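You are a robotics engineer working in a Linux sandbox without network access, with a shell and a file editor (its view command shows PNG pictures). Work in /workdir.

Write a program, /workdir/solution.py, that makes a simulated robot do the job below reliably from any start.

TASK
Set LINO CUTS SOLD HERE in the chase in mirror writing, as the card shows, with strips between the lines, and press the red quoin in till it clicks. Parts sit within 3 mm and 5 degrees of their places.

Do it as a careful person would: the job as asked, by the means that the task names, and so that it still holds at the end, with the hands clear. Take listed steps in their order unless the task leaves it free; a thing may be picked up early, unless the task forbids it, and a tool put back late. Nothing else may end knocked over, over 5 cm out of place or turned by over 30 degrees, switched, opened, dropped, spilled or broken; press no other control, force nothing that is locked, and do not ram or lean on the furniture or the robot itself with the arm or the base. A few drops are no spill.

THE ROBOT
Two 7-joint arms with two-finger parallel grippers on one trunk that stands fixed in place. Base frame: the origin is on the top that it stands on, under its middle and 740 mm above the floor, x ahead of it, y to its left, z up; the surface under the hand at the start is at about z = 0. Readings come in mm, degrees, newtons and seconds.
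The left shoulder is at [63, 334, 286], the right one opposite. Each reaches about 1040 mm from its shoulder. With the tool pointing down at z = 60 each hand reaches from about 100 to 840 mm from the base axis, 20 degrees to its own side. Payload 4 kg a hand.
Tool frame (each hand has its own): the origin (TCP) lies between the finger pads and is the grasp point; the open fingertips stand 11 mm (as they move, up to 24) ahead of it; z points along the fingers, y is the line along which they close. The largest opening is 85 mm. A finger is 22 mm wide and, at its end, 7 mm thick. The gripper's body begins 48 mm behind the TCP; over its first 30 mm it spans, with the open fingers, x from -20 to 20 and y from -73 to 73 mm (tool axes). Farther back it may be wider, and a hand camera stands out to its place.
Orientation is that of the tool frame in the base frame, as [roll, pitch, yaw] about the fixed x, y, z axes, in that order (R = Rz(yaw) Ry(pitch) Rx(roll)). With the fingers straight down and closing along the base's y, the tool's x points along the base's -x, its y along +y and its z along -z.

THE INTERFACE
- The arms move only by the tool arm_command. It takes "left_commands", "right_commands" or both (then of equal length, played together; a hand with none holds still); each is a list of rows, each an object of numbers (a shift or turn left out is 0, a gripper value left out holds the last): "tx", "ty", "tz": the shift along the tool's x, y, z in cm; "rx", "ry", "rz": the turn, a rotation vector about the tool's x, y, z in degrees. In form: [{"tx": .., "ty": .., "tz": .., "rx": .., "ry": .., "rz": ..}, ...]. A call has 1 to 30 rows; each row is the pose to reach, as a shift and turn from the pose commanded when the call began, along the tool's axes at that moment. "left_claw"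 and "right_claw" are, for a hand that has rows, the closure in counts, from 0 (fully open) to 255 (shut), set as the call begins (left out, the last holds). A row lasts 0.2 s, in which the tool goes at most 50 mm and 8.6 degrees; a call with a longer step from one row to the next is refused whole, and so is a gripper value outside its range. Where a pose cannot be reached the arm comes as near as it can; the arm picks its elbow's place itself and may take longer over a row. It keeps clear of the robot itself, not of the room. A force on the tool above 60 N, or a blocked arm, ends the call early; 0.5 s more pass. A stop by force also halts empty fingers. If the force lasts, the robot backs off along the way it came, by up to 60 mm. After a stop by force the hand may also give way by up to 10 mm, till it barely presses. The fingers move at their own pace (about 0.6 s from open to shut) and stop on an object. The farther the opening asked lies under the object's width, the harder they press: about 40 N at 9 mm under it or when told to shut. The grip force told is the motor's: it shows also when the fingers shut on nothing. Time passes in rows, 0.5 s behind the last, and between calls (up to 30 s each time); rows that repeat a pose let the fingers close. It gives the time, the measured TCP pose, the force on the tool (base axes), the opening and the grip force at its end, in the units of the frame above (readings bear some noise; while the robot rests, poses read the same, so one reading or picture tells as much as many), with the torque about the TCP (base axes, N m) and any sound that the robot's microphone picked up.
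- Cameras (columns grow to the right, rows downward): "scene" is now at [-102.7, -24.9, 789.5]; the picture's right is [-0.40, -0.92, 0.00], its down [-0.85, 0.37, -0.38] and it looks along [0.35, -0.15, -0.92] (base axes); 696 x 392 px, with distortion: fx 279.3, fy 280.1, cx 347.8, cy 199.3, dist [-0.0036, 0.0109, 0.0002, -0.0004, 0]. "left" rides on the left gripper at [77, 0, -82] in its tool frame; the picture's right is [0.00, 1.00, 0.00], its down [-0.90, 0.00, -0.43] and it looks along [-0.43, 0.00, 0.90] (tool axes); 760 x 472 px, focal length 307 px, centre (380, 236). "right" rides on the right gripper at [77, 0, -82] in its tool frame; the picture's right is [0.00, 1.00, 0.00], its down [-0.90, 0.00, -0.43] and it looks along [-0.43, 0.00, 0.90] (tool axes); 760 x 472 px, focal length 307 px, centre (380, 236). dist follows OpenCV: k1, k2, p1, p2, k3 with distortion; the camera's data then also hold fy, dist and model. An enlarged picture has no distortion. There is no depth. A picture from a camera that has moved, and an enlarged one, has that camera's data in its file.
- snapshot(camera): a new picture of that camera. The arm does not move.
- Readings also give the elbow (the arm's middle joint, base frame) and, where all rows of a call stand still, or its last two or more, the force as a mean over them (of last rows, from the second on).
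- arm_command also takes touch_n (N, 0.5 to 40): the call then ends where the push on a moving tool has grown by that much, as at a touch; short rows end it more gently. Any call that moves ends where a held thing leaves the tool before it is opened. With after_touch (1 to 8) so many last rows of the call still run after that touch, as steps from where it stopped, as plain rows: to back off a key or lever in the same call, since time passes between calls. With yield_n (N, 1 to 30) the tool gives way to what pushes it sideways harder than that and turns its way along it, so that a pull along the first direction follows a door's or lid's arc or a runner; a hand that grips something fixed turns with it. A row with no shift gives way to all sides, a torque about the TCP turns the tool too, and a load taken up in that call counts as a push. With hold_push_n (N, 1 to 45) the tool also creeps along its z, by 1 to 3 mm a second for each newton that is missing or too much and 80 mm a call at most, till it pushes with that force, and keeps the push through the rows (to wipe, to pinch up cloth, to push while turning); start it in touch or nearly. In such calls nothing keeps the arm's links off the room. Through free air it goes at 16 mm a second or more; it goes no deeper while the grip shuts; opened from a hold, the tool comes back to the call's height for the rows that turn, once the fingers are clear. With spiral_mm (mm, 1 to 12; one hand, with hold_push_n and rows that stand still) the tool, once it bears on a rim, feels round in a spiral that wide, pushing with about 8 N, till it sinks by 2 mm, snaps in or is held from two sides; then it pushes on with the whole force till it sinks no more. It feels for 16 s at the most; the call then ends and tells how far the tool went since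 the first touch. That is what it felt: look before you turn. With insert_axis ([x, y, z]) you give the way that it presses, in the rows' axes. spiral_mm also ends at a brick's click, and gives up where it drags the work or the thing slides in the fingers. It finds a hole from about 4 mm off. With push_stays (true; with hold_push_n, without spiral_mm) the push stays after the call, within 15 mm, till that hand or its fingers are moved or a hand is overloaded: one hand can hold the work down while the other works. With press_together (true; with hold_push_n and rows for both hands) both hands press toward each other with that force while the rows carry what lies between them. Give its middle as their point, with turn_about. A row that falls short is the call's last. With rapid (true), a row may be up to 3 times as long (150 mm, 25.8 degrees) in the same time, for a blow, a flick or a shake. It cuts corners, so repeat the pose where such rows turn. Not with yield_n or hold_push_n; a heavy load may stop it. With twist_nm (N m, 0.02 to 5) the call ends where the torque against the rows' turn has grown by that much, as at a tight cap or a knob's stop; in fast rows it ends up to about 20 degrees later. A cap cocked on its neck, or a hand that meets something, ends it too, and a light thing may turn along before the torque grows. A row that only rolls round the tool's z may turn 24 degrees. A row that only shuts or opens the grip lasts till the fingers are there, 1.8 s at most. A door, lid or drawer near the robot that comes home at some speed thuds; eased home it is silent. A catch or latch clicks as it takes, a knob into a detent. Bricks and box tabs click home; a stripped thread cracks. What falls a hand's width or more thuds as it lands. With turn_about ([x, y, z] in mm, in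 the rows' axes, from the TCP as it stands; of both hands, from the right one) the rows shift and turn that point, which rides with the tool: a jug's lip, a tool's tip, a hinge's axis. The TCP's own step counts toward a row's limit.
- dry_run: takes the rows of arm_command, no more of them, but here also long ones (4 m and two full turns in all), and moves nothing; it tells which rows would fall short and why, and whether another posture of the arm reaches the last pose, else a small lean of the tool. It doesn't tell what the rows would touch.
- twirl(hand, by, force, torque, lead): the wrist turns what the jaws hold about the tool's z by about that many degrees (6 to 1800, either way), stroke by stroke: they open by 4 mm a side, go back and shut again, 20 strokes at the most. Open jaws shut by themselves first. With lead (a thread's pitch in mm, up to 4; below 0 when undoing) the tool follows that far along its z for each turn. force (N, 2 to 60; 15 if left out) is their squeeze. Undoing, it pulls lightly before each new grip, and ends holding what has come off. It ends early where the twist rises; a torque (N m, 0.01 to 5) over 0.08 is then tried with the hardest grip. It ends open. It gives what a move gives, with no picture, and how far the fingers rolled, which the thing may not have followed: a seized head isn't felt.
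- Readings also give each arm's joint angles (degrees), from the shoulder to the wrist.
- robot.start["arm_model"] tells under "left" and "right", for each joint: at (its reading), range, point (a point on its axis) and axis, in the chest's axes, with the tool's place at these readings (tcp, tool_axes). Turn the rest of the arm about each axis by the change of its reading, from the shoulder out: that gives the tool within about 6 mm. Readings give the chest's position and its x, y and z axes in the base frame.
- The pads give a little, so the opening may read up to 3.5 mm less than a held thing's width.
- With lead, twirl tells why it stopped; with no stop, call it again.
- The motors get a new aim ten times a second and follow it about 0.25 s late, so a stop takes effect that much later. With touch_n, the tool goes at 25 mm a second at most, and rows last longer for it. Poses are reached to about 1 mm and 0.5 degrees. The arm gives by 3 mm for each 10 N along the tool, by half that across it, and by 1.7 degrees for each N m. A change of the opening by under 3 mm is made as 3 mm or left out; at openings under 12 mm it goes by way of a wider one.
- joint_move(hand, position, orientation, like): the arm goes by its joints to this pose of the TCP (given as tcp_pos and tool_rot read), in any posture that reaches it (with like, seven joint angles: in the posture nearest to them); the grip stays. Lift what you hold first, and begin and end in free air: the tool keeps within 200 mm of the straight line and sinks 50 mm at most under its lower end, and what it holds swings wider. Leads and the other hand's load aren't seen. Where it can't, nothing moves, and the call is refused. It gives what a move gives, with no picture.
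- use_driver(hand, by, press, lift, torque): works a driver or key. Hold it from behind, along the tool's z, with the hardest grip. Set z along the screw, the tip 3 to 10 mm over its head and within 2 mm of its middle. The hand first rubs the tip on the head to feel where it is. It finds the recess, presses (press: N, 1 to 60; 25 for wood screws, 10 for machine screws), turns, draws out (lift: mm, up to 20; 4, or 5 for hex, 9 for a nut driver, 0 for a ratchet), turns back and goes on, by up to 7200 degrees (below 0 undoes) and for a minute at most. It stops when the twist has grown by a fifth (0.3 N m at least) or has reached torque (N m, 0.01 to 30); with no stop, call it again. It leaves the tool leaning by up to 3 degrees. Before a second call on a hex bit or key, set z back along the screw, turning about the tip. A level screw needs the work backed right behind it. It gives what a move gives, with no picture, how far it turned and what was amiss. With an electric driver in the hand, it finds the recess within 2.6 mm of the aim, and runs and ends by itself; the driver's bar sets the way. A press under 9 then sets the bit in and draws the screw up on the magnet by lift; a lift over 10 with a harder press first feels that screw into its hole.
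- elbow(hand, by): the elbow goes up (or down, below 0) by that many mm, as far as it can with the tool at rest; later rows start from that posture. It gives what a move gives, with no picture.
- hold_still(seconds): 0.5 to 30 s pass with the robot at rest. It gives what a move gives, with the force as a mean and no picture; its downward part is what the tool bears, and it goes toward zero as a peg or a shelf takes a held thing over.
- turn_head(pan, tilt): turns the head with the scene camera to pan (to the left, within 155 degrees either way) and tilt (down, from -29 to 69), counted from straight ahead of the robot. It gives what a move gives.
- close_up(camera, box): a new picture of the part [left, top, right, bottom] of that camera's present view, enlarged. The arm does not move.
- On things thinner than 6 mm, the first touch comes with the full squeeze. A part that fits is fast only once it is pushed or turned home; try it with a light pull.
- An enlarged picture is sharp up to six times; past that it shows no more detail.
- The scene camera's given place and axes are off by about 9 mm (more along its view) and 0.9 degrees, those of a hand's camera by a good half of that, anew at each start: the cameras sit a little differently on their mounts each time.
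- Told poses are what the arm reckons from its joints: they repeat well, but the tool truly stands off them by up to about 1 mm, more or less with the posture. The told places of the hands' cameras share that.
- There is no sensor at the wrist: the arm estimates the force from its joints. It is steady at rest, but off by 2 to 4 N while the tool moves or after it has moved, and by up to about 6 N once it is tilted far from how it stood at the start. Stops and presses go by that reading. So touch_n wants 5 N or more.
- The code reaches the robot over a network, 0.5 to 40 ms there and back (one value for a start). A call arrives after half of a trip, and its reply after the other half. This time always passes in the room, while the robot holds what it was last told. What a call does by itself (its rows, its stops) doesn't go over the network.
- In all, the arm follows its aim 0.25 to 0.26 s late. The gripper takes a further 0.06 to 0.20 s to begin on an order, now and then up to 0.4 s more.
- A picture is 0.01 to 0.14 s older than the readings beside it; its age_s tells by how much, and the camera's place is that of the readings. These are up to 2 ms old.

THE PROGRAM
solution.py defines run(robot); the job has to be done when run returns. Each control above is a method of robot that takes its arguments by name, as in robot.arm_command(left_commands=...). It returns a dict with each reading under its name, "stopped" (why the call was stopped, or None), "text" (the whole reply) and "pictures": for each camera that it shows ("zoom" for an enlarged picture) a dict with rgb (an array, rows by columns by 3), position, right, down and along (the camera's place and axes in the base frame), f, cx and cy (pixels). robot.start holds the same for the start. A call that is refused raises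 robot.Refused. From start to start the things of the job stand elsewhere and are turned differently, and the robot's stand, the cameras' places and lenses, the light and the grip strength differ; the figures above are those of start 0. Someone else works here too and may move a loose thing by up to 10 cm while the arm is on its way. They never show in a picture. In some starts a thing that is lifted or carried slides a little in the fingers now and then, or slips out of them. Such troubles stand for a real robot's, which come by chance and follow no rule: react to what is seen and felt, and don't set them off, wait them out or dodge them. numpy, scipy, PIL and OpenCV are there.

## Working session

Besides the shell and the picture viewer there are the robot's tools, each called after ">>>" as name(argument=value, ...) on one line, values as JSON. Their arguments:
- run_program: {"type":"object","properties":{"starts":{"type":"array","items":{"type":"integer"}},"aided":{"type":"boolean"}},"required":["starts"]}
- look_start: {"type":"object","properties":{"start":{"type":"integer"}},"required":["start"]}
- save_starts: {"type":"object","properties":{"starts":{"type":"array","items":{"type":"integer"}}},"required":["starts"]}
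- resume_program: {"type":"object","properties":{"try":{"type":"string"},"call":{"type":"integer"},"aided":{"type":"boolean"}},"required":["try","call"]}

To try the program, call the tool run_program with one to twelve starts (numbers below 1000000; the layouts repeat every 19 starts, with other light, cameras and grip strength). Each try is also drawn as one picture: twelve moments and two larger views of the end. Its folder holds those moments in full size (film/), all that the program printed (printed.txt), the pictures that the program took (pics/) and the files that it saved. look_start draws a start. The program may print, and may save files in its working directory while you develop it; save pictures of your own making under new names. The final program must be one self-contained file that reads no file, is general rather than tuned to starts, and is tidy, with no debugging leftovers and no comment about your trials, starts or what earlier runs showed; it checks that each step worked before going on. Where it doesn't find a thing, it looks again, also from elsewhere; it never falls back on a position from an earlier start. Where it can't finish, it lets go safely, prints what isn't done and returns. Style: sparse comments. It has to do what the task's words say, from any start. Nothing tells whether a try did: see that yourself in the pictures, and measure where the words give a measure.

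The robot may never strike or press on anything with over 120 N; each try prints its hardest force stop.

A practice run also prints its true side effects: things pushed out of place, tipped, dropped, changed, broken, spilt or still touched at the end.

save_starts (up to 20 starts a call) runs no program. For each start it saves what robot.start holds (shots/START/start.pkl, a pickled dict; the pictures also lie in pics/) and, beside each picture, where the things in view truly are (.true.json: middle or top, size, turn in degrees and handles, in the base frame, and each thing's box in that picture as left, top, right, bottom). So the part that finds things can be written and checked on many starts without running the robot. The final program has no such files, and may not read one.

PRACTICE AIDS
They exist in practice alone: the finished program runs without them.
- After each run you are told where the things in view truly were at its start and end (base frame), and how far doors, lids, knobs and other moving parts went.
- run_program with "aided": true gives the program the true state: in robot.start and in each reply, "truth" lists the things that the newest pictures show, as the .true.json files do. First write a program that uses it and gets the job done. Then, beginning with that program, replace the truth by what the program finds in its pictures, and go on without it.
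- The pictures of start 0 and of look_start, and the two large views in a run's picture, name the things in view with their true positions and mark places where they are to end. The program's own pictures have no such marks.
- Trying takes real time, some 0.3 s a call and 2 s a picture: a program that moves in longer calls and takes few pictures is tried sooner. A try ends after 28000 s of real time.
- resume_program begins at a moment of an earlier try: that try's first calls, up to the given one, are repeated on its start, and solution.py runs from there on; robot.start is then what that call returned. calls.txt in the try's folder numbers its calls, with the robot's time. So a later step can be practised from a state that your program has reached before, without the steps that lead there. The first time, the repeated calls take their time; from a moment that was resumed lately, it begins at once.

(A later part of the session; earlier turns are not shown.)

```bash
cd /workdir; wc -l dev/src/*.py; cat dev/src/a_model.py dev/src/b_vision.py
```

```text
  304 dev/src/a_model.py
  458 dev/src/b_vision.py
  144 dev/src/c_room.py
  275 dev/src/d_arm.py
  128 dev/src/e_plan.py
  553 dev/src/f_job.py
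 1862 total
"""Sets LINO CUTS SOLD HERE in the chase, strips between the lines, and presses the quoin in.

Lengths are in mm and angles in degrees; poses are 4x4 matrices. A part's frame lies in the
middle of its underside, with y toward the top of its letter. The chase's y points to its handle.
"""
import re
from collections import Counter
from contextlib import suppress
from functools import lru_cache
from itertools import groupby, product

import cv2
import numpy as np
from scipy.ndimage import gaussian_filter1d, maximum_filter
from scipy.optimize import least_squares
from scipy.spatial.transform import Rotation

LINES = ("LINO", "CUTS", "SOLD", "HERE")
WIDTH = dict(C=25, D=26, E=23, H=28, I=16, L=24, N=32, O=28, R=26, S=22, T=25, U=28)
BODY, FACE, STROKE = 20.0, 23.0, 4.4
SIZE = {letter: (width, 30, BODY) for letter, width in WIDTH.items()}
SIZE.update(strip=(100, 16, 12), quoin=(100, 22, 12))
KNOB, CHAMFER = (44, 12, 30), 2.0
SYMMETRIC = ("H", "I", "N", "O", "S", "strip", "quoin")
OUTER, INNER, RIM, BED = (64.4, 109.6), (50.7, 96.0), 18.0, 6.0
MARK, HANDLE = -74.2, (38.0, 142.0)
BOARDS, LEAN, PROP = dict(card=(200, 328), sheet=(416, 298)), 30.0, 86.0
SHELF_DEPTH, SHELF_HEIGHT = 150.0, 750.0
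DOWN = np.diag([-1.0, 1.0, -1.0, 1.0])


class Trouble(Exception):
    """A step did not work, but may when it is tried again."""


class Blocked(Trouble):
    """An arm does not get to where it is sent."""


class Lost(Exception):
    """The job cannot go on."""


# ---------------------------------------------------------------- geometry

def frame(x=0.0, y=0.0, z=0.0, yaw=0.0, pitch=0.0, roll=0.0):
    pose = np.eye(4)
    pose[:3, :3] = Rotation.from_euler("xyz", [roll, pitch, yaw], degrees=True).as_matrix()
    pose[:3, 3] = x, y, z
    return pose


def twist(vector):
    pose = frame(*vector[:3])
    pose[:3, :3] = Rotation.from_rotvec(vector[3:], degrees=True).as_matrix()
    return pose


def untwist(pose):
    return np.r_[pose[:3, 3], Rotation.from_matrix(pose[:3, :3]).as_rotvec(degrees=True)]


def relative(base, pose):
    return np.linalg.inv(base) @ pose


def apply(pose, points):
    return np.asarray(points, float) @ pose[:3, :3].T + pose[:3, 3]


def yaw_of(pose):
    return np.degrees(np.arctan2(pose[1, 0], pose[0, 0]))


def apart(a, b):
    return np.linalg.norm(a[:2, 3] - b[:2, 3])


def wrap(angle):
    return (angle + 180) % 360 - 180


def unit(vectors):
    return vectors / np.maximum(np.linalg.norm(vectors, axis=-1, keepdims=True), 1e-9)


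def ramp(value, low, high):
    return np.clip((value - low) / (high - low), 0, 1)


def box(pose, low, high, margin):
    return np.linalg.inv(pose), low, high, margin


def box_distance(points, low, high):
    outside = np.maximum(np.asarray(low) - points, points - np.asarray(high))
    return np.linalg.norm(np.maximum(outside, 0), axis=-1) + np.minimum(outside.max(-1), 0)


def corners(size):
    return np.array(list(product((-0.5, 0.5), (-0.5, 0.5), (0, 1)))) * size


def slant(pose):
    """How far the pose's z axis is from upright."""
    return np.degrees(np.arccos(np.clip(pose[2, 2], -1, 1)))


def fingertip(gap):
    """How far the fingertips stand ahead of the TCP at this opening."""
    return np.sqrt(57.15 ** 2 - (gap / 2 - 4.9) ** 2) - 32.4


# ---------------------------------------------------------------- shapes of the parts

def arc(x, y, rx, ry, start, end):
    angles = np.radians(np.linspace(start, end, 13))
    return list(zip(x + rx * np.cos(angles), y + ry * np.sin(angles)))


def strokes(letter):
    """Middle lines of a letter as it is seen on its block, that is mirrored."""
    a, h, top = WIDTH[letter] / 2 - 4.7, 10.3, 12.5
    side = a + STROKE / 2
    stem, left = [(a, -top), (a, top)], [(-a, -top), (-a, top)]
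    hook = [(-6.75, 6.7)] + arc(0, 5.15, a, 5.15, 135, -90)
    bow = [(-8.4, 5.6)] + arc(0, 2.5, a, a, 130, 0)
    return {
        "C": [bow + [(x, -y) for x, y in bow[::-1]]],
        "D": [stem, [(a, h)] + arc(0, 2, a, a, 90, 180) + arc(0, -2, a, a, 180, 270) + [(a, -h)]],
        "E": [stem, [(a, h), (-side, h)], [(a, 0), (-6.3, 0)], [(a, -h), (-side, -h)]],
        "H": [stem, left, [(-a, 0), (a, 0)]],
        "I": [[(0, -top), (0, top)]],
        "L": [stem, [(a, -h), (-side, -h)]],
        "N": [stem, left, [(-a, -10.5), (a, 10.5)]],
        "O": [arc(0, 1, a, a, 0, 180) + arc(0, -1, a, a, 180, 360) + [(a, 1)]],
        "R": [stem, [(a, h)] + arc(-2.3, 4.7, 5.6, 5.6, 90, 270) + [(a, -0.9)], [(0, -0.9), (-8.8, -11.3)]],
        "S": [hook + [(-x, -y) for x, y in hook[-2::-1]]],
        "T": [[(-side, h), (side, h)], [(0, h), (0, -top)]],
        "U": [[(-a, top)] + arc(0, -1, a, a, 180, 360) + [(a, top)]],
    }[letter]


@lru_cache(None)
def glyph(letter):
    """The letter as a picture of 0.1 mm a pixel; rows run along y and the middle is at 200."""
    picture = np.zeros((401, 401), np.uint8)
    y, x = (np.mgrid[:401, :401] - 200) / 10
    for line in strokes(letter):
        line = np.array(line)
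        for start, end in zip(line, line[1:]):
            u, v = unit(end - start)
            along = (x - start[0]) * u + (y - start[1]) * v
            across = (x - start[0]) * v - (y - start[1]) * u
            picture[(along >= 0) & (along <= np.linalg.norm(end - start)) & (abs(across) <= STROKE / 2)] = 1
        for joint in line[1:-1]:
            picture[np.hypot(x - joint[0], y - joint[1]) <= STROKE / 2] = 1
    return picture.astype(np.float32)


def colour_of(kind):
    return "wood" if kind in WIDTH else kind


def kinds_of(colour):
    return tuple(kind for kind in SIZE if colour_of(kind) == colour)


def height_of(kind):
    return FACE if kind in WIDTH else KNOB[2] if kind == "quoin" else SIZE[kind][2]


def stance(kind, pitch=0, roll=0):
    """The pose of a part that is turned so and lies on the origin."""
    turn = frame(pitch=pitch, roll=roll)
    points = apply(turn, corners((*SIZE[kind][:2], height_of(kind))))
    return frame(*-points.mean(0)[:2], -points[:, 2].min()) @ turn


def stances(kind):
    """All the ways in which a part can lie."""
    turns = [(0, 0), (0, 90)] + [(90, 0), (0, 180)] * (kind in WIDTH) + [(0, -90), (-90, 0)] * (kind not in SYMMETRIC)
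    return [stance(kind, *turn) for turn in turns]


class Part:
    def __init__(self, kind, pose, sure=True):
        self.kind, self.pose, self.sure = kind, pose, sure

    def middle(self):
        return apply(self.pose, (0, 0, SIZE[self.kind][2] / 2))

    def turns_needed(self):
        return round(slant(self.pose) / 90)

    def stands_on_table(self):
        return not self.turns_needed() and self.pose[2, 3] < 1

    def solids(self):
        return [SIZE[self.kind], KNOB] if self.kind == "quoin" else [(*SIZE[self.kind][:2], height_of(self.kind))]

    def boxes(self, margin):
        return [box(self.pose, *corners(size)[[0, -1]], margin) for size in self.solids()]

    def outline(self):
        return apply(self.pose, corners(SIZE[self.kind]))

    def distance(self, point):
        return min(box_distance(apply(inverse, point), low, high) for inverse, low, high, _ in self.boxes(0))


def sample(picture, pixels):
    maps = np.asarray(pixels, np.float32).reshape(-1, pixels.shape[-2], 2)
    values = cv2.remap(picture, maps, None, cv2.INTER_LINEAR, borderMode=cv2.BORDER_REPLICATE)
    return values.reshape(pixels.shape[:-1] + picture.shape[2:])


# Mixes of red, green and blue that rise across an edge, going outward.
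INTO_WOOD, OFF_WOOD, OFF_RED = (1, -0.2, -0.8), (-1, 0.8, 0.2), (-1, 1.2, 0)
INTO_GREEN, LIGHTER, DARKER = (-0.5, 1, -0.5), (0.33, 0.33, 0.33), (-0.33, -0.33, -0.33)


def edge(points, normals, near, far, mix):
    """Rows of x, y, the normal, the edge's height on a side facing the camera or away, and the mix."""
    return np.c_[points, normals, np.tile([near, far, *mix], (len(points), 1))]


def rectangle(half_x, half_y, step):
    points, normals = [], []
    for sign in (-1, 1):
        for x in np.linspace(1.5 - half_x, half_x - 1.5, max(8, int(2 * half_x / step))):
            points.append((x, sign * half_y)), normals.append((0, sign))
        for y in np.linspace(1.5 - half_y, half_y - 1.5, max(8, int(2 * half_y / step))):
            points.append((sign * half_x, y)), normals.append((sign, 0))
    return np.array(points), np.array(normals, float)


@lru_cache(None)
def letter_edges(letter):
    soft = cv2.GaussianBlur(glyph(letter), (0, 0), 3)
    contours = cv2.findContours((soft > 0.5).astype(np.uint8), cv2.RETR_LIST, cv2.CHAIN_APPROX_NONE)[0]
    pixels = np.vstack([contour[::8, 0] for contour in contours])
    column, row = pixels.T
    slope = np.stack([part[row, column] for part in np.gradient(soft)[::-1]], axis=1)
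    steep = np.linalg.norm(slope, axis=1)
    points = (pixels - unit(slope) * ((soft[row, column] - 0.5) / steep)[:, None] - 200) / 10
    return edge(points, -unit(slope), BODY, FACE, INTO_WOOD)[steep > 0.93 * np.median(steep)]


@lru_cache(None)
def part_edges(kind):
    x, y, z = SIZE[kind]
    if kind in WIDTH:
        return np.vstack([letter_edges(kind), edge(*rectangle(x / 2, y / 2, 1.5), 0, z, OFF_WOOD)])
    points, normals = rectangle(x / 2, y / 2, 1.5)
    keep, ends = (abs(points[:, 0]) > 30) | (kind == "strip"), normals[:, 0] != 0
    return np.vstack([edge(points[keep], normals[keep], CHAMFER * (kind == "quoin"), z, OFF_RED),
                      edge(points[ends], normals[ends], z, np.nan, DARKER)])


def chase_edges(filled_to=INNER[1]):
    """The top edges of the rim; its foot is lost in shadow."""
    points, normals = rectangle(*OUTER, 2.5)
    free = (normals[:, 1] < 1) | (abs(points[:, 0]) > 40)
    points, normals = points[free], normals[free]
    outer = [edge(points, normals, RIM, np.nan, DARKER), edge(points, normals, np.nan, RIM, INTO_GREEN)]
    points, normals = rectangle(*INNER, 2.5)
    free = (points[:, 1] < filled_to - 25) | (filled_to >= INNER[1])
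    return np.vstack(outer + [edge(points[free], normals[free], np.nan, RIM, LIGHTER)])


def on_board(across, up):
    """The points of a grid on a leaning board, in the frame of the middle of its foot."""
    across, up = np.reshape(np.meshgrid(across, up), (2, -1))
    return np.c_[across, up * np.sin(np.radians(LEAN)), 3 + up * np.cos(np.radians(LEAN))]


def board_corners(name, pose):
    width, height = BOARDS[name]
    return apply(pose, on_board((-width / 2, width / 2), (0, height)))


def board_boxes(boards, margin):
    """The boards with what they lean on: a narrow prop for the card, a full stand for the sheet."""
    boxes = []
    for name, pose in boards.items():
        width, height = BOARDS[name]
        for half, depth in ((width / 2, 130),) if name == "sheet" else ((width / 2, 12), (PROP / 2, 130)):
            boxes.append(box(pose @ frame(roll=-LEAN), (-half, -1.5, 0), (half, depth, height + 5), margin))
    return boxes


def board_marks(name):
    """What a board should show: a colour, 1 for its presence or -1 for its absence, and where."""
    half, sides = BOARDS[name][0] / 2, np.array([[-1], [1]])
    across, up, bar = np.linspace(9 - half, half - 9, 12), np.linspace(10, 170, 6), np.linspace(-58, 58, 6)
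    marks = [("paper", 1, on_board(across, (3, 8))), ("table", 1, on_board(across, (-4, -10)) * (1, 2, 0)),
             ("paper", 1, on_board(sides * (half - 3, half - 8), up)),
             ("paper", -1, on_board(sides * (half + 3, half + 9), up / 2))]
    if name == "sheet":
        pictures = [on_board(x + bar[::2] / 6, y + bar[1::2] / 3) for x, y in ((-153, 218), (-26, 50), (126, 46))]
        return marks + [("paper", 1, on_board((-95, 48, 172), up[:3]))] + [("paper", -1, points) for points in pictures]
    return marks + [("quoin", 1, on_board(bar, (37, 53))), ("strip", 1, on_board(bar, (108, 165, 223))),
                    ("paper", -1, on_board(sides * 72, up + 10))]


# ---------------------------------------------------------------- vision

# How far a fitted pose may shift and turn.
LEVEL, ASKEW, GRIPPED = (15, 15, 0, 0, 0, 30), (15, 15, 12, 20, 20, 30), (5, 1.5, 0, 0, 0, 5)


def white_balance(rgb):
    """Gains that bring the green table to a standard colour; None if too little of it shows."""
    pixels = cv2.blur(rgb, (3, 3))[::3, ::3].reshape(-1, 3).astype(np.float32)
    red, green, blue = np.log(pixels.T + 4)
    greenness = (green - (red + blue) / 2) * (abs(red - blue) < 0.5) * (green > 3.6)
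    most = np.percentile(greenness, 92)
    if most < 0.1:
        return None
    return (np.array([135, 160, 128]) / np.median(pixels[greenness > most - 0.07], axis=0)).astype(np.float32)


def colours(rgb):
    """Soft masks of the colours that matter."""
    red, green, blue = np.moveaxis(rgb + 4, -1, 0)
    a, b = np.log(red / green), np.log(blue / green)
    table = np.minimum(ramp(-a, 0.05, 0.11), ramp(-b, 0.06, 0.14))
    warm, hue = ramp(a - b, 0.22, 0.4) * (1 - table), (green - blue) / np.maximum(red - blue, 1)
    grey, yellow, crimson = 1 - table - warm, ramp(hue, 0.42, 0.5), ramp(-hue, -0.24, -0.16)
    return dict(table=table, wood=warm * yellow, strip=warm * (1 - yellow - crimson), quoin=warm * crimson, grey=grey,
                dark=grey * ramp(-green, -175, -145), paper=grey * ramp(green, 105, 145), bright=(red - 0.6 * blue) / 160)


class View:
    """A picture with its camera, corrected by `fix` in the camera's own axes."""

    def __init__(self, picture, fix, gains, room):
        self.rgb, self.room = picture["rgb"].astype(np.float32) * gains, room
        self.told = frame(*picture["position"])
        self.told[:3, :3] = np.column_stack([picture[axis] for axis in ("right", "down", "along")])
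        self.pose = self.told @ twist(fix)
        self.focal = np.array([picture["f"], picture.get("fy", picture["f"])])
        self.centre = np.array([picture["cx"], picture["cy"]]) - 0.5
        self.radial = picture.get("dist", (0, 0))[:2]
        self.clear = np.zeros(self.rgb.shape[:2], np.float32)
        self.clear[2:-2, 2:-2] = 1

    def project(self, points, pose=None):
        pose = self.pose if pose is None else pose
        local = (points - pose[:3, 3]) @ pose[:3, :3]
        flat = local[..., :2] / np.maximum(local[..., 2:], 1)
        squared = np.minimum((flat ** 2).sum(-1, keepdims=True), 3)
        flat = flat * (1 + self.radial[0] * squared + self.radial[1] * squared ** 2)
        return np.clip(flat * self.focal + self.centre, -9000, 9000)

    def hide_fingers(self, tool, gap):
        tip = fingertip(gap)
        profile = [(11, 0, tip), (11, 8, tip), (9, 16, tip - 12), (12, 0, tip - 38), (9, 22, tip - 36)]
        links = [(18, 12 - gap / 2, -55), (14, 38 - gap / 12, -55), (16, 0, tip - 40), (14, 26, tip - 36)]
        for side, shape in product((-1, 1), (profile, links)):
            points = apply(tool, [(s * x, side * (gap / 2 + y), z) for x, y, z in shape for s in (-1, 1)])
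< truncated lines 371-493 >
...pose(1, 2, 0).copy() for name, pairs in layers.items()}


def match(view, kinds, centre, half, slack, step):
    """The kind and pose that correlate best with the picture near `centre`, and how well."""
    cells, shifts = round(half / step), round(slack / step)
    labels, layers = templates(kinds, cells, step)
    masks, score = view.from_above(centre, cells + shifts, step), 0
    for name, (values, weight) in layers.items():
        windows = np.lib.stride_tricks.sliding_window_view(masks[name], (2 * cells + 1,) * 2)
        windows = windows.reshape((2 * shifts + 1) ** 2, -1).astype(np.float32)
        variance = windows ** 2 @ weight - (windows @ weight) ** 2
        score = score + windows @ values / np.sqrt(variance + 2e-3) / len(layers)
    place, best = np.unravel_index(score.argmax(), score.shape)
    row, column = divmod(place, 2 * shifts + 1)
    kind, yaw = labels[best]
    return kind, frame(centre[0] + (column - shifts) * step, centre[1] + (row - shifts) * step, 0, yaw), score.max()


def on_chase(chase, points, margin=0.0):
    """Whether these points are over the chase or its handle."""
    x, y, _ = np.moveaxis(apply(np.linalg.inv(chase), points), -1, 0)
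    length = np.where((abs(x) < HANDLE[0] + margin) & (y > 0), HANDLE[1], OUTER[1])
    return (abs(x) < OUTER[0] + margin) & (abs(y) < length + margin)


def spots(view, window, chase):
    """Places amid the table's green, or on the chase, that have the colour of a block, a strip or the quoin."""
    low, high = window
    masks = view.from_above(np.r_[(low + high) / 2, 12], np.ceil((high - low) / 6).astype(int), 3.0, only_loose=True)
    table = cv2.blur(masks["table"], (31, 31)) / np.maximum(cv2.blur(masks["seen"], (31, 31)), 0.2)
    table[on_chase(chase, masks["points"])] = 1
    found = []
    for name, least, spacing in (("wood", 0.2, 11), ("strip", 0.25, 21), ("quoin", 0.25, 21)):
        density = cv2.GaussianBlur(masks[name], (0, 0), 3)
        peaks = (density == maximum_filter(density, spacing)) & (density > least) & (table > 0.25)
        found += [(name, point) for point in masks["points"][peaks]]
    return found


def identify(view, kinds, point, floor=0):
    """The part of one of these kinds that stands face up at a spot, or None; on the chase it may be askew."""
    if kinds == ("quoin",):
        _, share, pose, kind = lyings([view], kinds, point, (floor,))[0]
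        likely, reaches = share > 0.35 and slant(pose) < 45, (4, 2, 1.2)
    else:
        height, window, reaches = (7, (66, 48, 3.0), (7, 4, 2, 1.2)) if "strip" in kinds else (21.5, (21, 13.5, 1.5), (2.5, 1.5, 1))
        kind, pose, score = match(view, kinds, np.r_[point[:2], floor + height], *window)
        likely, pose = score > (0.3 if floor else 0.55), frame(z=floor) @ pose
    if not likely:
        return None
    poses = [pose @ frame(yaw=yaw) for yaw in (range(0, 180, 30) if kind == "O" else [0])]
    fits = [fit_part(view, kind, pose, reaches, LEVEL) for pose in poses]
    fits += [fit_part(view, kind, pose, (4, *reaches), ASKEW) for pose in poses if floor]
    pose, share = max(fits, key=lambda fit: fit[1] + 0.1 * (abs(fit[0][2, 3] - floor) < 1e-3))
    x, y, z = SIZE[kind]
    whole = view.shows(apply(pose, [(i * x / 2, j * y / 3, z) for i, j in product((-1, 1), repeat=2)]))
    part = Part(kind, pose)
    if share < 0.55 or whole.sum() < 3 or any(other.distance(part.middle()) < 0 for other in view.room.set_parts()):
        return None
    return part


def silhouette(kind, pose, eye, centre, cells, step):
    """A part as it shows on the level plane through `centre`: its body as 1, its letter or knob as 2."""
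    def pixels(points):
        rays = apply(pose, points) - eye
        flat = eye + rays * (centre[2] - eye[2]) / rays[:, 2:]
        return np.round(16 * ((flat - centre)[:, :2] / step + cells)).astype(np.int32)

    picture = np.zeros((2 * cells + 1,) * 2, np.uint8)
    body = cv2.convexHull(pixels(corners(SIZE[kind])))
    cv2.fillConvexPoly(picture, body, 1, shift=4)
    if kind == "quoin":
        cv2.fillConvexPoly(picture, cv2.convexHull(pixels(np.maximum(corners(KNOB), (-99, -99, SIZE[kind][2])))), 2, shift=4)
    if kind in WIDTH:
        lines = [pixels(np.c_[line, [(BODY + FACE) / 2] * len(line)]) for line in strokes(kind)]
        cv2.polylines(picture, lines, False, 2, round(3 / step), shift=4)
    if apply(np.linalg.inv(pose), eye)[2] < SIZE[kind][2]:
        cv2.fillConvexPoly(picture, body, 1, shift=4)
    return picture


def cover(views, kind, poses, slack, step):
    """Of these poses, shifted by up to `slack`, the one that explains most colour: that area, its share, the pose."""
    centre = Part(kind, poses[0]).middle()
    cells, shifts = round((36 if kind in WIDTH else 70) / step), round(slack / step)
    scores, areas = np.zeros((len(poses), 2 * shifts + 1, 2 * shifts + 1)), np.full(len(poses), 1e-6)
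    for view in views:
        masks, eye = view.from_above(centre, cells + shifts, step, only_loose=True), view.pose[:3, 3]
        evidence = [np.float32(2 * masks[name] - masks["seen"]) for name in (colour_of(kind), "grey")]
        cell = (step * eye[2] / (eye[2] - centre[2])) ** 2
        for index, pose in enumerate(poses):
            picture = silhouette(kind, pose, eye, centre, cells, step)
            areas[index] += cell * np.count_nonzero(picture)
            for value, layer in enumerate(evidence, 1):
                scores[index] += cell * cv2.matchTemplate(layer, np.float32(picture == value), cv2.TM_CCORR)
    index, row, column = np.unravel_index(scores.argmax(), scores.shape)
    shift = frame((column - shifts) * step, (row - shifts) * step)
    return scores.max(), scores.max() / areas[index], shift @ poses[index]


def cover_near(views, part, slack, changes=None):
    """Like cover, over small changes of a part's pose about its middle: turns on the spot, unless others are given."""
    pivot = frame(*part.middle())
    changes = changes or [frame(yaw=yaw) for yaw in range(-12, 13, 2)]
    return cover(views, part.kind, [pivot @ change @ relative(pivot, part.pose) for change in changes], slack, 1.0)


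def lyings(views, kinds, point, floors):
    """Like cover, for each of these kinds in every stance and on every floor, best first; the kind is told last."""
    results, eye = [], views[0].pose[:3, 3]
    for kind, floor in product(kinds, floors):
        place = point + (eye - point) * (floor + 12 - point[2]) / (eye[2] - point[2])
        for lying in stances(kind):
            poses = [frame(*place[:2], floor, yaw) @ lying for yaw in range(0, 360, 10)]
            rough = cover(views, kind, poses, 18 if kind in WIDTH else 48, 2.0)[2]
            results.append((*cover_near(views, Part(kind, rough), 4), kind))
    return sorted(results, key=lambda result: -result[0])


def locate(views, kinds, point):
    """The part that views from several sides show at a point, however it lies or leans; or None."""
    floors = views[0].room.floors(point)
    results = lyings(views, kinds, point, floors)[:4]
    for _, _, pose, kind in results[:4 if len(floors) > 1 else 1]:
        for size in (14, 14, 7, 7, 3, 3):
            changes = [twist(size * np.array([0, 0, z / 4, *turn])) for z, *turn in product((0, -1, 1), repeat=4)]
            area, share, pose = cover_near(views, Part(kind, pose), 4, changes)
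        results.append((area / 1.05, share, pose, kind))
    _, share, pose, kind = max(results, key=lambda result: result[0])
    return Part(kind, pose) if share > 0.4 else None


def find_again(view, part):
    """Brings a part's pose up to date; whether the view shows it near where it was."""
    if not view.room.lies_level(part):
        _, share, pose = cover_near([view], part, 14)
        seen = Part(part.kind, pose) if share > 0.45 else None
    elif part.stands_on_table():
        seen = identify(view, kinds_of(colour_of(part.kind)), part.middle())
    else:
        seen = identify(view, (part.kind,), part.middle(), BED)
    if seen is None and not part.turns_needed():
        pose, share = view.fit(part_edges(part.kind), part.pose, (2.5, 1.5, 1))
        seen = Part(part.kind, pose) if share > 0.7 else None
    if seen is None or seen.kind != part.kind:
        return False
    turned = part.kind in SYMMETRIC and relative(part.pose, seen.pose)[0, 0] < 0
    part.pose = seen.pose @ frame(yaw=180 * turned)
    return True


def sits_at(view, kind, place):
    """Whether the view shows such a part seated at this place in the chase."""
    def band(colour, half, y, z):
        return view.share(colour, apply(place, [(x, y, z) for x in np.linspace(-half, half, 41)])) > 0.6

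    if kind == "strip":
        return band("strip", 40, 0, 12) and any(band("grey", 40, -10.5, z) for z in (0, 12))
    if kind == "quoin":
        # Its place is marked in red, so it is known by its bright knob.
        return all(band("paper", 18, y, KNOB[2]) for y in (-2.5, 2.5))
    fits = [view.fit(letter_edges(kind), place @ frame(y=-back), (3, 2, 1.2), (5, 5, 0, 0, 0, 3)) for back in (0, 4)]
    pose, share = max(fits, key=lambda fit: fit[1])
    x, y, _, _, _, yaw = abs(untwist(relative(place, pose)))
    return share > 0.5 and x < 2.6 and y < 2.4 and yaw < (8 if kind in "COS" else 4.5)


def find_chase(view, near=None, filled_to=INNER[1]):
    """The chase's pose, sought near a place or else at every red spot; None if it does not show."""
    if near is None:
        masks = view.from_above(np.array([450.0, 0, 6]), (130, 170), 5.0)
        density = cv2.GaussianBlur(masks["quoin"], (0, 0), 3) * cv2.blur(masks["dark"], (15, 15))
        places = masks["points"][(density == maximum_filter(density, 25)) & (density > 0.04)]
    else:
        places = [near[:3, 3]]
    matches = [match(view, ("chase",), np.r_[place[:2], 12], 150, 126, 6.0) for place in places]
    _, pose, score = max(matches, key=lambda found: found[2], default=(None, None, 0))
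    if score < 0.5:
        return None
    pose, share = view.fit(chase_edges(filled_to), pose, (9, 5, 3, 1.5))
    return pose if share > 0.45 else None


def find_board(view, name):
    """The pose of a leaning board, sought where paper meets table, and how well it fits."""
    above = view.from_above(np.array([500.0, 0, 3]), (160, 200), 5.0)
    foot = (cv2.blur(above["paper"], (9, 9)) > 0.1) & (cv2.blur(above["table"], (9, 9)) > 0.15)
    if name == "card":
        foot &= cv2.blur(above["quoin"], (41, 41)) > 0.02
    places = above["points"][::2, ::2][foot[::2, ::2]] * [1, 1, 0]
    masks, counts = colours(cv2.GaussianBlur(view.rgb, (0, 0), 0.6)), view.clear.copy()
    if name == "sheet" and "card" in view.room.boards:
        card = view.project(board_corners("card", view.room.boards["card"]))
        cv2.fillConvexPoly(counts, cv2.convexHull(card.astype(np.int32)), 0)

    def scores(origins, yaws, blur):
        total, marks = 0, board_marks(name)
        for colour, sign, points in marks:
            layer = np.float32(sign * (2 * masks[colour] - 1) * counts)
            layer = cv2.GaussianBlur(layer, (0, 0), blur * view.focal[0] / 280)
            pixels = (view.project(origins[:, None] + apply(frame(yaw=yaw), points)) for yaw in yaws)
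            total = total + np.array([sample(layer, some).mean(1) for some in pixels]) / len(marks)
        return total

    def refined(origin, yaw):
        for blur, step in ((0.7, 3), (0.3, 1)):
            origins = origin + step * np.array(list(product(range(-6, 7), range(-6, 7), [0])))
            yaws = yaw + step * np.arange(-2, 2.1, 0.5)
            fine = scores(origins, yaws, blur)
            row, column = np.unravel_index(fine.argmax(), fine.shape)
            origin, yaw = origins[column], yaws[row]
        return frame(*origin, yaw), fine.max()

    found = [(None, 0)]
    if len(places):
        coarse = scores(places, np.arange(0, 360, 4), 1.5)
        for _ in range(6):
            row, column = np.unravel_index(coarse.argmax(), coarse.shape)
            found.append(refined(places[column], 4 * row))
            coarse[:, np.linalg.norm(places - places[column], axis=1) < 50] = -1
    return max(found, key=lambda result: result[1])


def table_map(view):
    """Where the table's bare top shows, and the points of that map."""
    masks = view.from_above(np.array([400.0, 0, 0]), (200, 240), 5.0)
    bare = cv2.morphologyEx((masks["table"] > 0.4).astype(np.uint8), cv2.MORPH_OPEN, np.ones((5, 5), np.uint8))
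    count, labels, stats, _ = cv2.connectedComponentsWithStats(bare)
    large = [label for label in range(1, count) if stats[label, cv2.CC_STAT_AREA] > 800]
    return np.isin(labels, large).astype(np.uint8), masks["points"]


def table_outline(view):
    bare, points = table_map(view)
    return cv2.approxPolyDP(cv2.convexHull(points[bare > 0][:, :2].astype(np.float32)), 7, True)[:, 0]


def find_wall(view, boards):
    """The wall stands at the table's edge behind the boards; its frame's y points into it."""
    outline = table_outline(view)
    sides = np.roll(outline, -1, axis=0) - outline
    beyond = outline + sides / 2 + 25 * unit(sides)[:, ::-1] * [1, -1]
    lengths = np.linalg.norm(sides, axis=1) * view.shows(np.c_[beyond, np.zeros(len(beyond))])
    yaws = yaw_of(next(iter(boards.values()))) + np.arange(-35, 35, 0.5)
    off = wrap(4 * (np.degrees(np.arctan2(sides[:, 1], sides[:, 0])) - yaws[:, None])) / 4
    turn = frame(yaw=yaws[(np.exp(-(off / 2.5) ** 2) @ lengths).argmax()])
    tops = [board_corners(name, pose)[:, :2] for name, pose in boards.items()]
    return turn @ frame(y=(np.vstack([outline] + tops) @ turn[:2, 1]).max())


def calibrate(views, seen, known=None):
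    """The camera's correction, the chase's pose and the misfit, from views and the chase as each shows it."""
    edges, chase = chase_edges(), seen[0] if known is None else known
    unknown, spread = np.zeros(9), np.r_[[4] * 3, [0.7] * 3, [50 if known is None else 1e-3] * 3]

    def chase_at(values):
        return chase @ frame(values[6], values[7], 0, values[8])

    poses = [view.fit(edges, pose, (4, 3, 1.5), (50, 50, 5, 1, 1, 30))[0] for view, pose in zip(views, seen)]
    for reach in (2, 2, 1.2):
        found = [view.edge_points(edges, pose, reach)[:3] for view, pose in zip(views, poses)]

        def misfit(values):
            errors = [((view.project(apply(chase_at(values), model), view.told @ twist(values[:6])) - pixels)
                       * across).sum(1) * view.grain(chase[:3, 3]) for view, (model, pixels, across) in zip(views, found)]
            return np.concatenate(errors)

        def cost(values):
            errors = misfit(values)
            return np.r_[errors / np.sqrt(1 + abs(errors) / 0.3), values / spread]

        unknown = least_squares(cost, unknown, x_scale=spread).x
        for view in views:
            view.pose = view.told @ twist(unknown[:6])
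        poses = [view.fit(edges, chase_at(unknown), (3, 1.5))[0] for view in views]
    return unknown[:6], chase_at(unknown), np.percentile(abs(misfit(unknown)), 75)
```

```bash
cd /workdir; cat dev/src/c_room.py
```

```text
# ---------------------------------------------------------------- reach and room

SHOULDER = dict(left=np.array([60, 330, 285.8]), right=np.array([60, -330, 285.8]))
UPPER, FORE, WRIST, LIMITS = 420.8, 314.4, 309.5, 8
CAMERA, GAZE = np.array([77.0, 0, -82]), np.array([-0.31, 0, 0.95])


def state_of(pose):
    """Place, yaw and lean of a tool pose: the numbers in which ways are planned."""
    lean = unit(np.cross([0, 0, -1], pose[:3, 2])) * np.degrees(np.arccos(np.clip(-pose[2, 2], -1, 1)))
    return np.r_[pose[:3, 3], yaw_of(twist(np.r_[0, 0, 0, -lean]) @ pose @ DOWN), lean[:2]]


def poses_of(states):
    poses = np.tile(np.eye(4), (len(states), 1, 1))
    lean = Rotation.from_rotvec(states[:, [4, 5, 3]] * [1, 1, 0], degrees=True)
    poses[:, :3, :3] = (lean * Rotation.from_rotvec(states[:, 3:4] * [0, 0, 1], degrees=True)).as_matrix()
    poses[:, :3, 3] = states[:, :3]
    return poses @ DOWN


def between(start, end, step, turn=7.5):
    """Tool poses from one state to another, gentle at both ends."""
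    change = end - start
    count = max(np.linalg.norm(change[:3]) / step, (abs(change[3]) + np.linalg.norm(change[4:])) / turn)
    ticks = np.arange(int(np.ceil(count + 1)))
    shares = np.cumsum(np.minimum(1, np.minimum(ticks + 1, ticks[::-1] + 1) / 2))
    return poses_of(start + change * (shares / shares[-1])[:, None])


def posture(side, poses):
    """With the elbow up: the elbow's places, the arm's bearings, the last joint, and how far each limit is."""
    reach = poses[:, :3, 3] - WRIST * poses[:, :3, 2] - SHOULDER[side]
    length = np.linalg.norm(reach, axis=1)
    bearing = np.arctan2(reach[:, 1], reach[:, 0])
    lift = np.arccos(reach[:, 2] / length) - np.arccos(
        np.clip((UPPER ** 2 + length ** 2 - FORE ** 2) / (2 * UPPER * length), -1, 1))
    bend = np.arccos(np.clip((length ** 2 - UPPER ** 2 - FORE ** 2) / (2 * UPPER * FORE), -1, 1))
    elbow = SHOULDER[side] + UPPER * Rotation.from_euler("ZY", np.c_[bearing, lift]).apply([0, 0, 1])
    forearm = Rotation.from_euler("ZY", np.c_[bearing, lift + bend]).as_matrix()
    wrist = forearm.transpose(0, 2, 1) @ poses[:, :3, :3] * [-1, -1, 1]
    roll, pitch, last, bearing = np.degrees([np.arctan2(wrist[:, 1, 2], wrist[:, 0, 2]), np.arccos(wrist[:, 2, 2].clip(-1, 1)),
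                                             np.arctan2(wrist[:, 2, 1], -wrist[:, 2, 0]), bearing])
    angles = np.c_[pitch - 10, 110 - pitch, 110 - abs(roll), 165 - abs(last), 150 - abs(bearing)]
    return elbow, bearing, last, np.c_[length - 251, 727 - length, np.hypot(*reach.T[:2]) - 200, 3 * angles]


def hand_shape(gap):
    """The hand as balls in the tool's frame: rows of x, y, z and radius."""
    half, tip = gap / 2, fingertip(gap)
    finger = [(x, half + y, tip - z, 0) for x in (-11, 0, 11) for y, z in ((0, 0), (7, 0), (14, 13), (14, 25))]
    one_side = np.array(finger + [(0, half + 12, tip - 42, 17), (0, 30 + half / 2, -48, 24), (85, 42, -95, 24)])
    middle = [(85, 0, -95, 24), (50, 0, -125, 35), (0, 0, -68, 32)] + [(0, 0, -z, 47) for z in range(115, 320, 48)]
    return np.vstack([one_side, one_side * [1, -1, 1, 1], middle])


def arm_shape(side, poses, elbows, hand):
    """Middles and radii of the balls that make up the arm at each pose."""
    wrists = poses[:, :3, 3] - WRIST * poses[:, :3, 2]
    links = [elbows + share * (end - elbows) for end, shares in ((wrists, (0, 0.25, 0.5, 0.75)), (SHOULDER[side], (0.2, 0.4, 0.6)))
             for share in shares]
    middles = hand[:, :3] @ poses[:, :3, :3].transpose(0, 2, 1) + poses[:, None, :3, 3]
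    return np.concatenate([middles, np.stack(links, axis=1)], axis=1), np.r_[hand[:, 3], [58] * len(links)]


class Room:
    """What is known of the things on and around the table."""

    def __init__(self):
        self.chase = self.wall = self.outline = None
        self.boards, self.loose, self.done, self.doubt, self.locked = {}, [], [], 35.0, False

    def listen(self, reply):
        """A snap tells that the quoin has gone home, a pop that it has come loose again."""
        for sound in re.findall("snap|click|pop", str(reply.get("heard"))):
            self.locked = sound != "pop"

    def set_parts(self):
        return [Part(slot.kind, self.chase @ slot.pose) for slot in self.done]

    def parts(self):
        return self.loose + self.set_parts()

    def strays(self):
        return [part for part in self.loose if on_chase(self.chase, part.middle())]

    def lies_level(self, part):
        """Whether a part stands upright, on the table or wholly on the chase's bed."""
        outline = apply(np.linalg.inv(self.chase), part.outline())[:, :2]
        in_chase = part.pose[2, 3] < BED + 1 and (abs(outline) < np.add(INNER, 1.5)).all()
        return part.stands_on_table() or in_chase and slant(part.pose) < 1

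    def off_wall(self, point):
        return -relative(self.wall, frame(*point))[1, 3]

    def floors(self, point):
        """Heights on which a part may lie at this point."""
        return (0, BED, RIM) if on_chase(self.chase, point, 25) else (0,)

    def filled_to(self):
        return min([slot.y - SIZE[slot.kind][1] / 2 for slot in self.done], default=INNER[1])

    def screens(self):
        return board_boxes(self.boards, 2) + [solid for part in self.set_parts() for solid in part.boxes(1.5)]

    def shunned(self):
        """The air over the chase and over the set type, where nothing should fall."""
        shapes = [(self.chase, np.multiply(size, 2)) for size in (OUTER, HANDLE)]
        shapes += [(part.pose, SIZE[part.kind]) for part in self.set_parts()]
        return [box(pose, *corners((*size[:2], 2000))[[0, -1]], 25) for pose, size in shapes]

    def boxes(self, beside=None):
        """Obstacles, leaving out the part or the chase that the hand is to work at."""
        found = [box(frame(), (-120, -40, 0), (50, 40, 900), 15)]
        found += [box(frame(*place[:2]), (-42, -42, 0), (42, 42, 330), 18) for place in SHOULDER.values()]
        # Higher up the wall gets more room, as the elbow's way is not known closely; then comes the shelf.
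        found += [box(self.wall, (-3000, -depth, height), (3000, 1000, 3000), 12)
                  for depth, height in ((self.doubt, -1000), (65, 480), (SHELF_DEPTH, SHELF_HEIGHT))]
        found += board_boxes(self.boards, self.doubt)
        if "card" not in self.boards:
            # As long as the card has not been seen, all the place beside the sheet is kept for it.
            found += [box(self.boards["sheet"] @ frame(roll=-LEAN), (200, -50, 0), (520, 130, BOARDS["card"][1]), self.doubt)]
        if beside is self.chase:
            parts = [part for part in self.loose if part not in self.strays()]
        else:
            parts = [part for part in self.parts() if part is not beside]
            found += [box(self.chase, (-OUTER[0], -OUTER[1], 0), (*OUTER, BED), 1.5),
                      box(self.chase, (-HANDLE[0], OUTER[1], 0), (*HANDLE, RIM), 2.5)]
            for pose in (self.chase, self.chase @ frame(yaw=180)):
                found += [box(pose, (INNER[0], -OUTER[1], 0), (*OUTER, RIM), 2),
                          box(pose, (-OUTER[0], INNER[1], 0), (*OUTER, RIM), 2)]
        return found + [solid for part in parts for solid in part.boxes(2.5)]


def clearances(side, poses, hand, obstacles):
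    """For each pose, how far it keeps from each limit of the arm and each obstacle; below 0 is too near."""
    poses = np.asarray(poses)
    elbows, _, _, limits = posture(side, poses)
    middles, radii = arm_shape(side, poses, elbows, hand)
    gaps = [(box_distance(apply(inverse, middles), low, high) - radii).min(1) - margin
            for inverse, low, high, margin in obstacles]
    return np.c_[limits, np.array(gaps).T, (middles[..., 2] - 1.2 * radii).min(1) - 1]
```

```bash
cd /workdir; sed -n 60,195p dev/src/b_vision.py
```

```text
    def shows(self, points):
        return sample(self.clear, self.project(np.atleast_2d(points))) > 0.99

    def unscreened(self, points):
        """Whether the lines of sight through these points miss all that could hide a loose part or pass for one."""
        free, eye = np.ones(points.shape[:-1], bool), self.pose[:3, 3]
        for inverse, low, high, margin in self.room.screens():
            start, rays = apply(inverse, eye), (points - eye) @ inverse[:3, :3].T + 1e-9
            lengths = np.sort([(np.subtract(low, margin) - start) / rays, (np.add(high, margin) - start) / rays], axis=0)
            enter, leave = lengths[0].max(-1), lengths[1].min(-1)
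            free &= (enter > leave) | (leave < 0) | (enter * (eye[2] - points[..., 2]) > eye[2])
        return free

    def share(self, colour, points):
        """How much of a colour these points show; none if most of them are hidden."""
        seen = self.shows(points)
        return colours(sample(self.rgb, self.project(points)))[colour][seen].mean() if seen.mean() > 0.3 else 0.0

    def grain(self, point):
        """Millimetres to a pixel at this point."""
        return max((point - self.pose[:3, 3]) @ self.pose[:3, 2], 1) / self.focal[0]

    def from_above(self, centre, cells, step, only_loose=False):
        """Colour masks of the level plane through `centre`; rows run along y, columns along x."""
        ticks = [np.arange(-n, n + 1) * step for n in np.broadcast_to(cells, 2)]
        x, y = np.meshgrid(*ticks)
        points = np.dstack([x, y, 0 * x]) + centre
        pixels = self.project(points)
        soft = cv2.GaussianBlur(self.rgb, (0, 0), float(np.clip(0.35 * step / self.grain(centre), 0.5, 4)))
        seen = sample(self.clear, pixels) * (not only_loose or self.unscreened(points))
        masks = {name: mask * seen for name, mask in colours(sample(soft, pixels)).items()}
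        return dict(masks, seen=seen, points=points)

    def edge_points(self, edges, pose, reach):
        """Looks for the model's edges within `reach`: model points, their pixels, normals, share found."""
        normals = np.c_[edges[:, 2:4], np.zeros(len(edges))]
        eye = relative(pose, self.pose)[:2, 3]
        facing = ((eye - edges[:, :2]) * edges[:, 2:4]).sum(1) > 0
        model = np.c_[edges[:, :2], np.where(facing, edges[:, 4], edges[:, 5])]
        usable = np.isfinite(model[:, 2])
        model, normals, mix = model[usable], normals[usable], edges[usable, 6:]
        pixels = self.project(apply(pose, model))
        tangent = unit(self.project(apply(pose, model + np.cross(normals, [0, 0, 1]))) - pixels)
        across = tangent[:, ::-1] * [1, -1]
        scale = ((self.project(apply(pose, model + normals)) - pixels) * across).sum(1)
        across, span = across * np.sign(scale)[:, None], np.maximum(abs(scale) * reach, 1.5)
        steps = np.arange(-2 * int(span.max(initial=0).clip(0, 60)) - 10, 0) / 2
        steps = np.r_[steps, 0, -steps[::-1]]
        line = pixels[:, None] + steps[:, None] * across[:, None]
        within = abs(steps) <= span[:, None]
        visible = ((sample(self.clear, line) > 0.99) | ~within).all(1)
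        profile = sum(sample(self.rgb, line + k * tangent[:, None]) for k in (-1.5, -0.5, 0.5, 1.5)) / 4
        slope = gaussian_filter1d(np.einsum("nsc,nc->ns", profile, mix), 2.2, axis=1, order=1)
        best, rows = np.where(within, slope, -np.inf).argmax(1), np.arange(len(model))
        before, peak, after = (slope[rows, np.clip(best + k, 0, len(steps) - 1)] for k in (-1, 0, 1))
        found = visible & (peak >= before) & (peak >= after) & (peak > 0.7)
        offset = steps[best] + 0.25 * (before - after) / np.minimum(before - 2 * peak + after, -1e-6)
        return model[found], (pixels + offset[:, None] * across)[found], across[found], visible

    def fit(self, edges, pose, reaches, freedom=LEVEL):
        """Moves the pose so that the edges lie on the picture's; gives it and the share that agree."""
        freedom, change = np.array(freedom, float), np.zeros(6)
        grain = self.grain(pose[:3, 3])
        noise = max(0.35, 0.08 / grain)
        for reach in reaches:
            model, pixels, across, visible = self.edge_points(edges, pose @ twist(change), reach)
            if len(model) < 15:
                return pose, 0.0

            def misfit(vector):
                return ((self.project(apply(pose @ twist(vector), model)) - pixels) * across).sum(1)

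            for spread in np.maximum(np.array([1, 0.5, 0.25, 0.1]) * reach / grain, 2 * noise):
                errors = misfit(change)
                jacobian = np.column_stack([(misfit(change + 0.01 * axis) - errors) / 0.01 for axis in np.eye(6)])
                weights = 0.1 / noise ** 2 / (1 + (errors / spread) ** 2) ** 2
                stiffness = 1 / np.maximum(freedom, 1e-5) ** 2
                normal = jacobian.T @ (weights[:, None] * jacobian) + np.diag(stiffness)
                change = change - np.linalg.solve(normal, jacobian.T @ (weights * errors) + stiffness * change)
        agree = (abs(misfit(change)) < max(0.9, 0.45 / grain)).sum()
        return pose @ twist(change), agree / max(visible.sum(), 0.4 * len(visible))


def fit_part(view, kind, pose, reaches, freedom):
    """Like View.fit; the top and the foot of a long part's end look alike, so both readings are tried."""
    edges = part_edges(kind)
    pose, share = view.fit(edges, pose, reaches, freedom)
    if kind in WIDTH:
        return pose, share
    fits = [view.fit(edges, pose @ frame(x=shift), (1.2, reaches[-1]), freedom) for shift in (0, -1.6, 1.6, -3.2, 3.2)]
    return max(fits, key=lambda fit: fit[1])


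def stencil(kind, x, y):
    """What the colour masks should show over a thing: (mask's name, values, where they count)."""
    def within(half_x, half_y):
        return np.minimum(ramp(half_x - abs(x), -1, 1), ramp(half_y - abs(y), -1, 1))

    if kind == "chase":
        around, whole = within(OUTER[0] + 20, OUTER[1] + 20), within(*OUTER)
        return [("table", 1 - whole, around), ("dark", whole, around - within(*INNER)),
                ("quoin", within(*INNER) * (y < MARK), whole)]
    half_x, half_y = SIZE[kind][0] / 2, SIZE[kind][1] / 2
    if kind in WIDTH:
        ink = sample(cv2.GaussianBlur(glyph(kind), (0, 0), 8), np.dstack([x, y]) * 10 + 200)
        return [("bright", 1 - ink, within(half_x - 0.5, half_y - 0.5)), ("grey", ink, np.hypot(x, y) < 20)]
    return [(kind, within(half_x + 2, half_y + 2), within(half_x + 14, half_y + 14))]


@lru_cache(None)
def templates(kinds, cells, step):
    x, y = np.meshgrid(*[np.arange(-cells, cells + 1) * step] * 2)
    labels = [(kind, yaw) for kind in kinds for yaw in range(0, 180 if kind in SYMMETRIC else 360, 5)]
    layers = {}
    for kind, yaw in labels:
        c, s = np.cos(np.radians(yaw)), np.sin(np.radians(yaw))
        for name, values, weight in stencil(kind, c * x + s * y, c * y - s * x):
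            weight = weight.ravel() / weight.sum()
            values = values.ravel() - values.ravel() @ weight
            layers.setdefault(name, []).append((weight * values / np.sqrt(weight @ values ** 2), weight))
    return labels, {name: np.array(pairs, np.float32).transpose(1, 2, 0).copy() for name, pairs in layers.items()}


def match(view, kinds, centre, half, slack, step):
    """The kind and pose that correlate best with the picture near `centre`, and how well."""
    cells, shifts = round(half / step), round(slack / step)
    labels, layers = templates(kinds, cells, step)
    masks, score = view.from_above(centre, cells + shifts, step), 0
    for name, (values, weight) in layers.items():
        windows = np.lib.stride_tricks.sliding_window_view(masks[name], (2 * cells + 1,) * 2)
        windows = windows.reshape((2 * shifts + 1) ** 2, -1).astype(np.float32)
        variance = windows ** 2 @ weight - (windows @ weight) ** 2
        score = score + windows @ values / np.sqrt(variance + 2e-3) / len(layers)
    place, best = np.unravel_index(score.argmax(), score.shape)
    row, column = divmod(place, 2 * shifts + 1)
```

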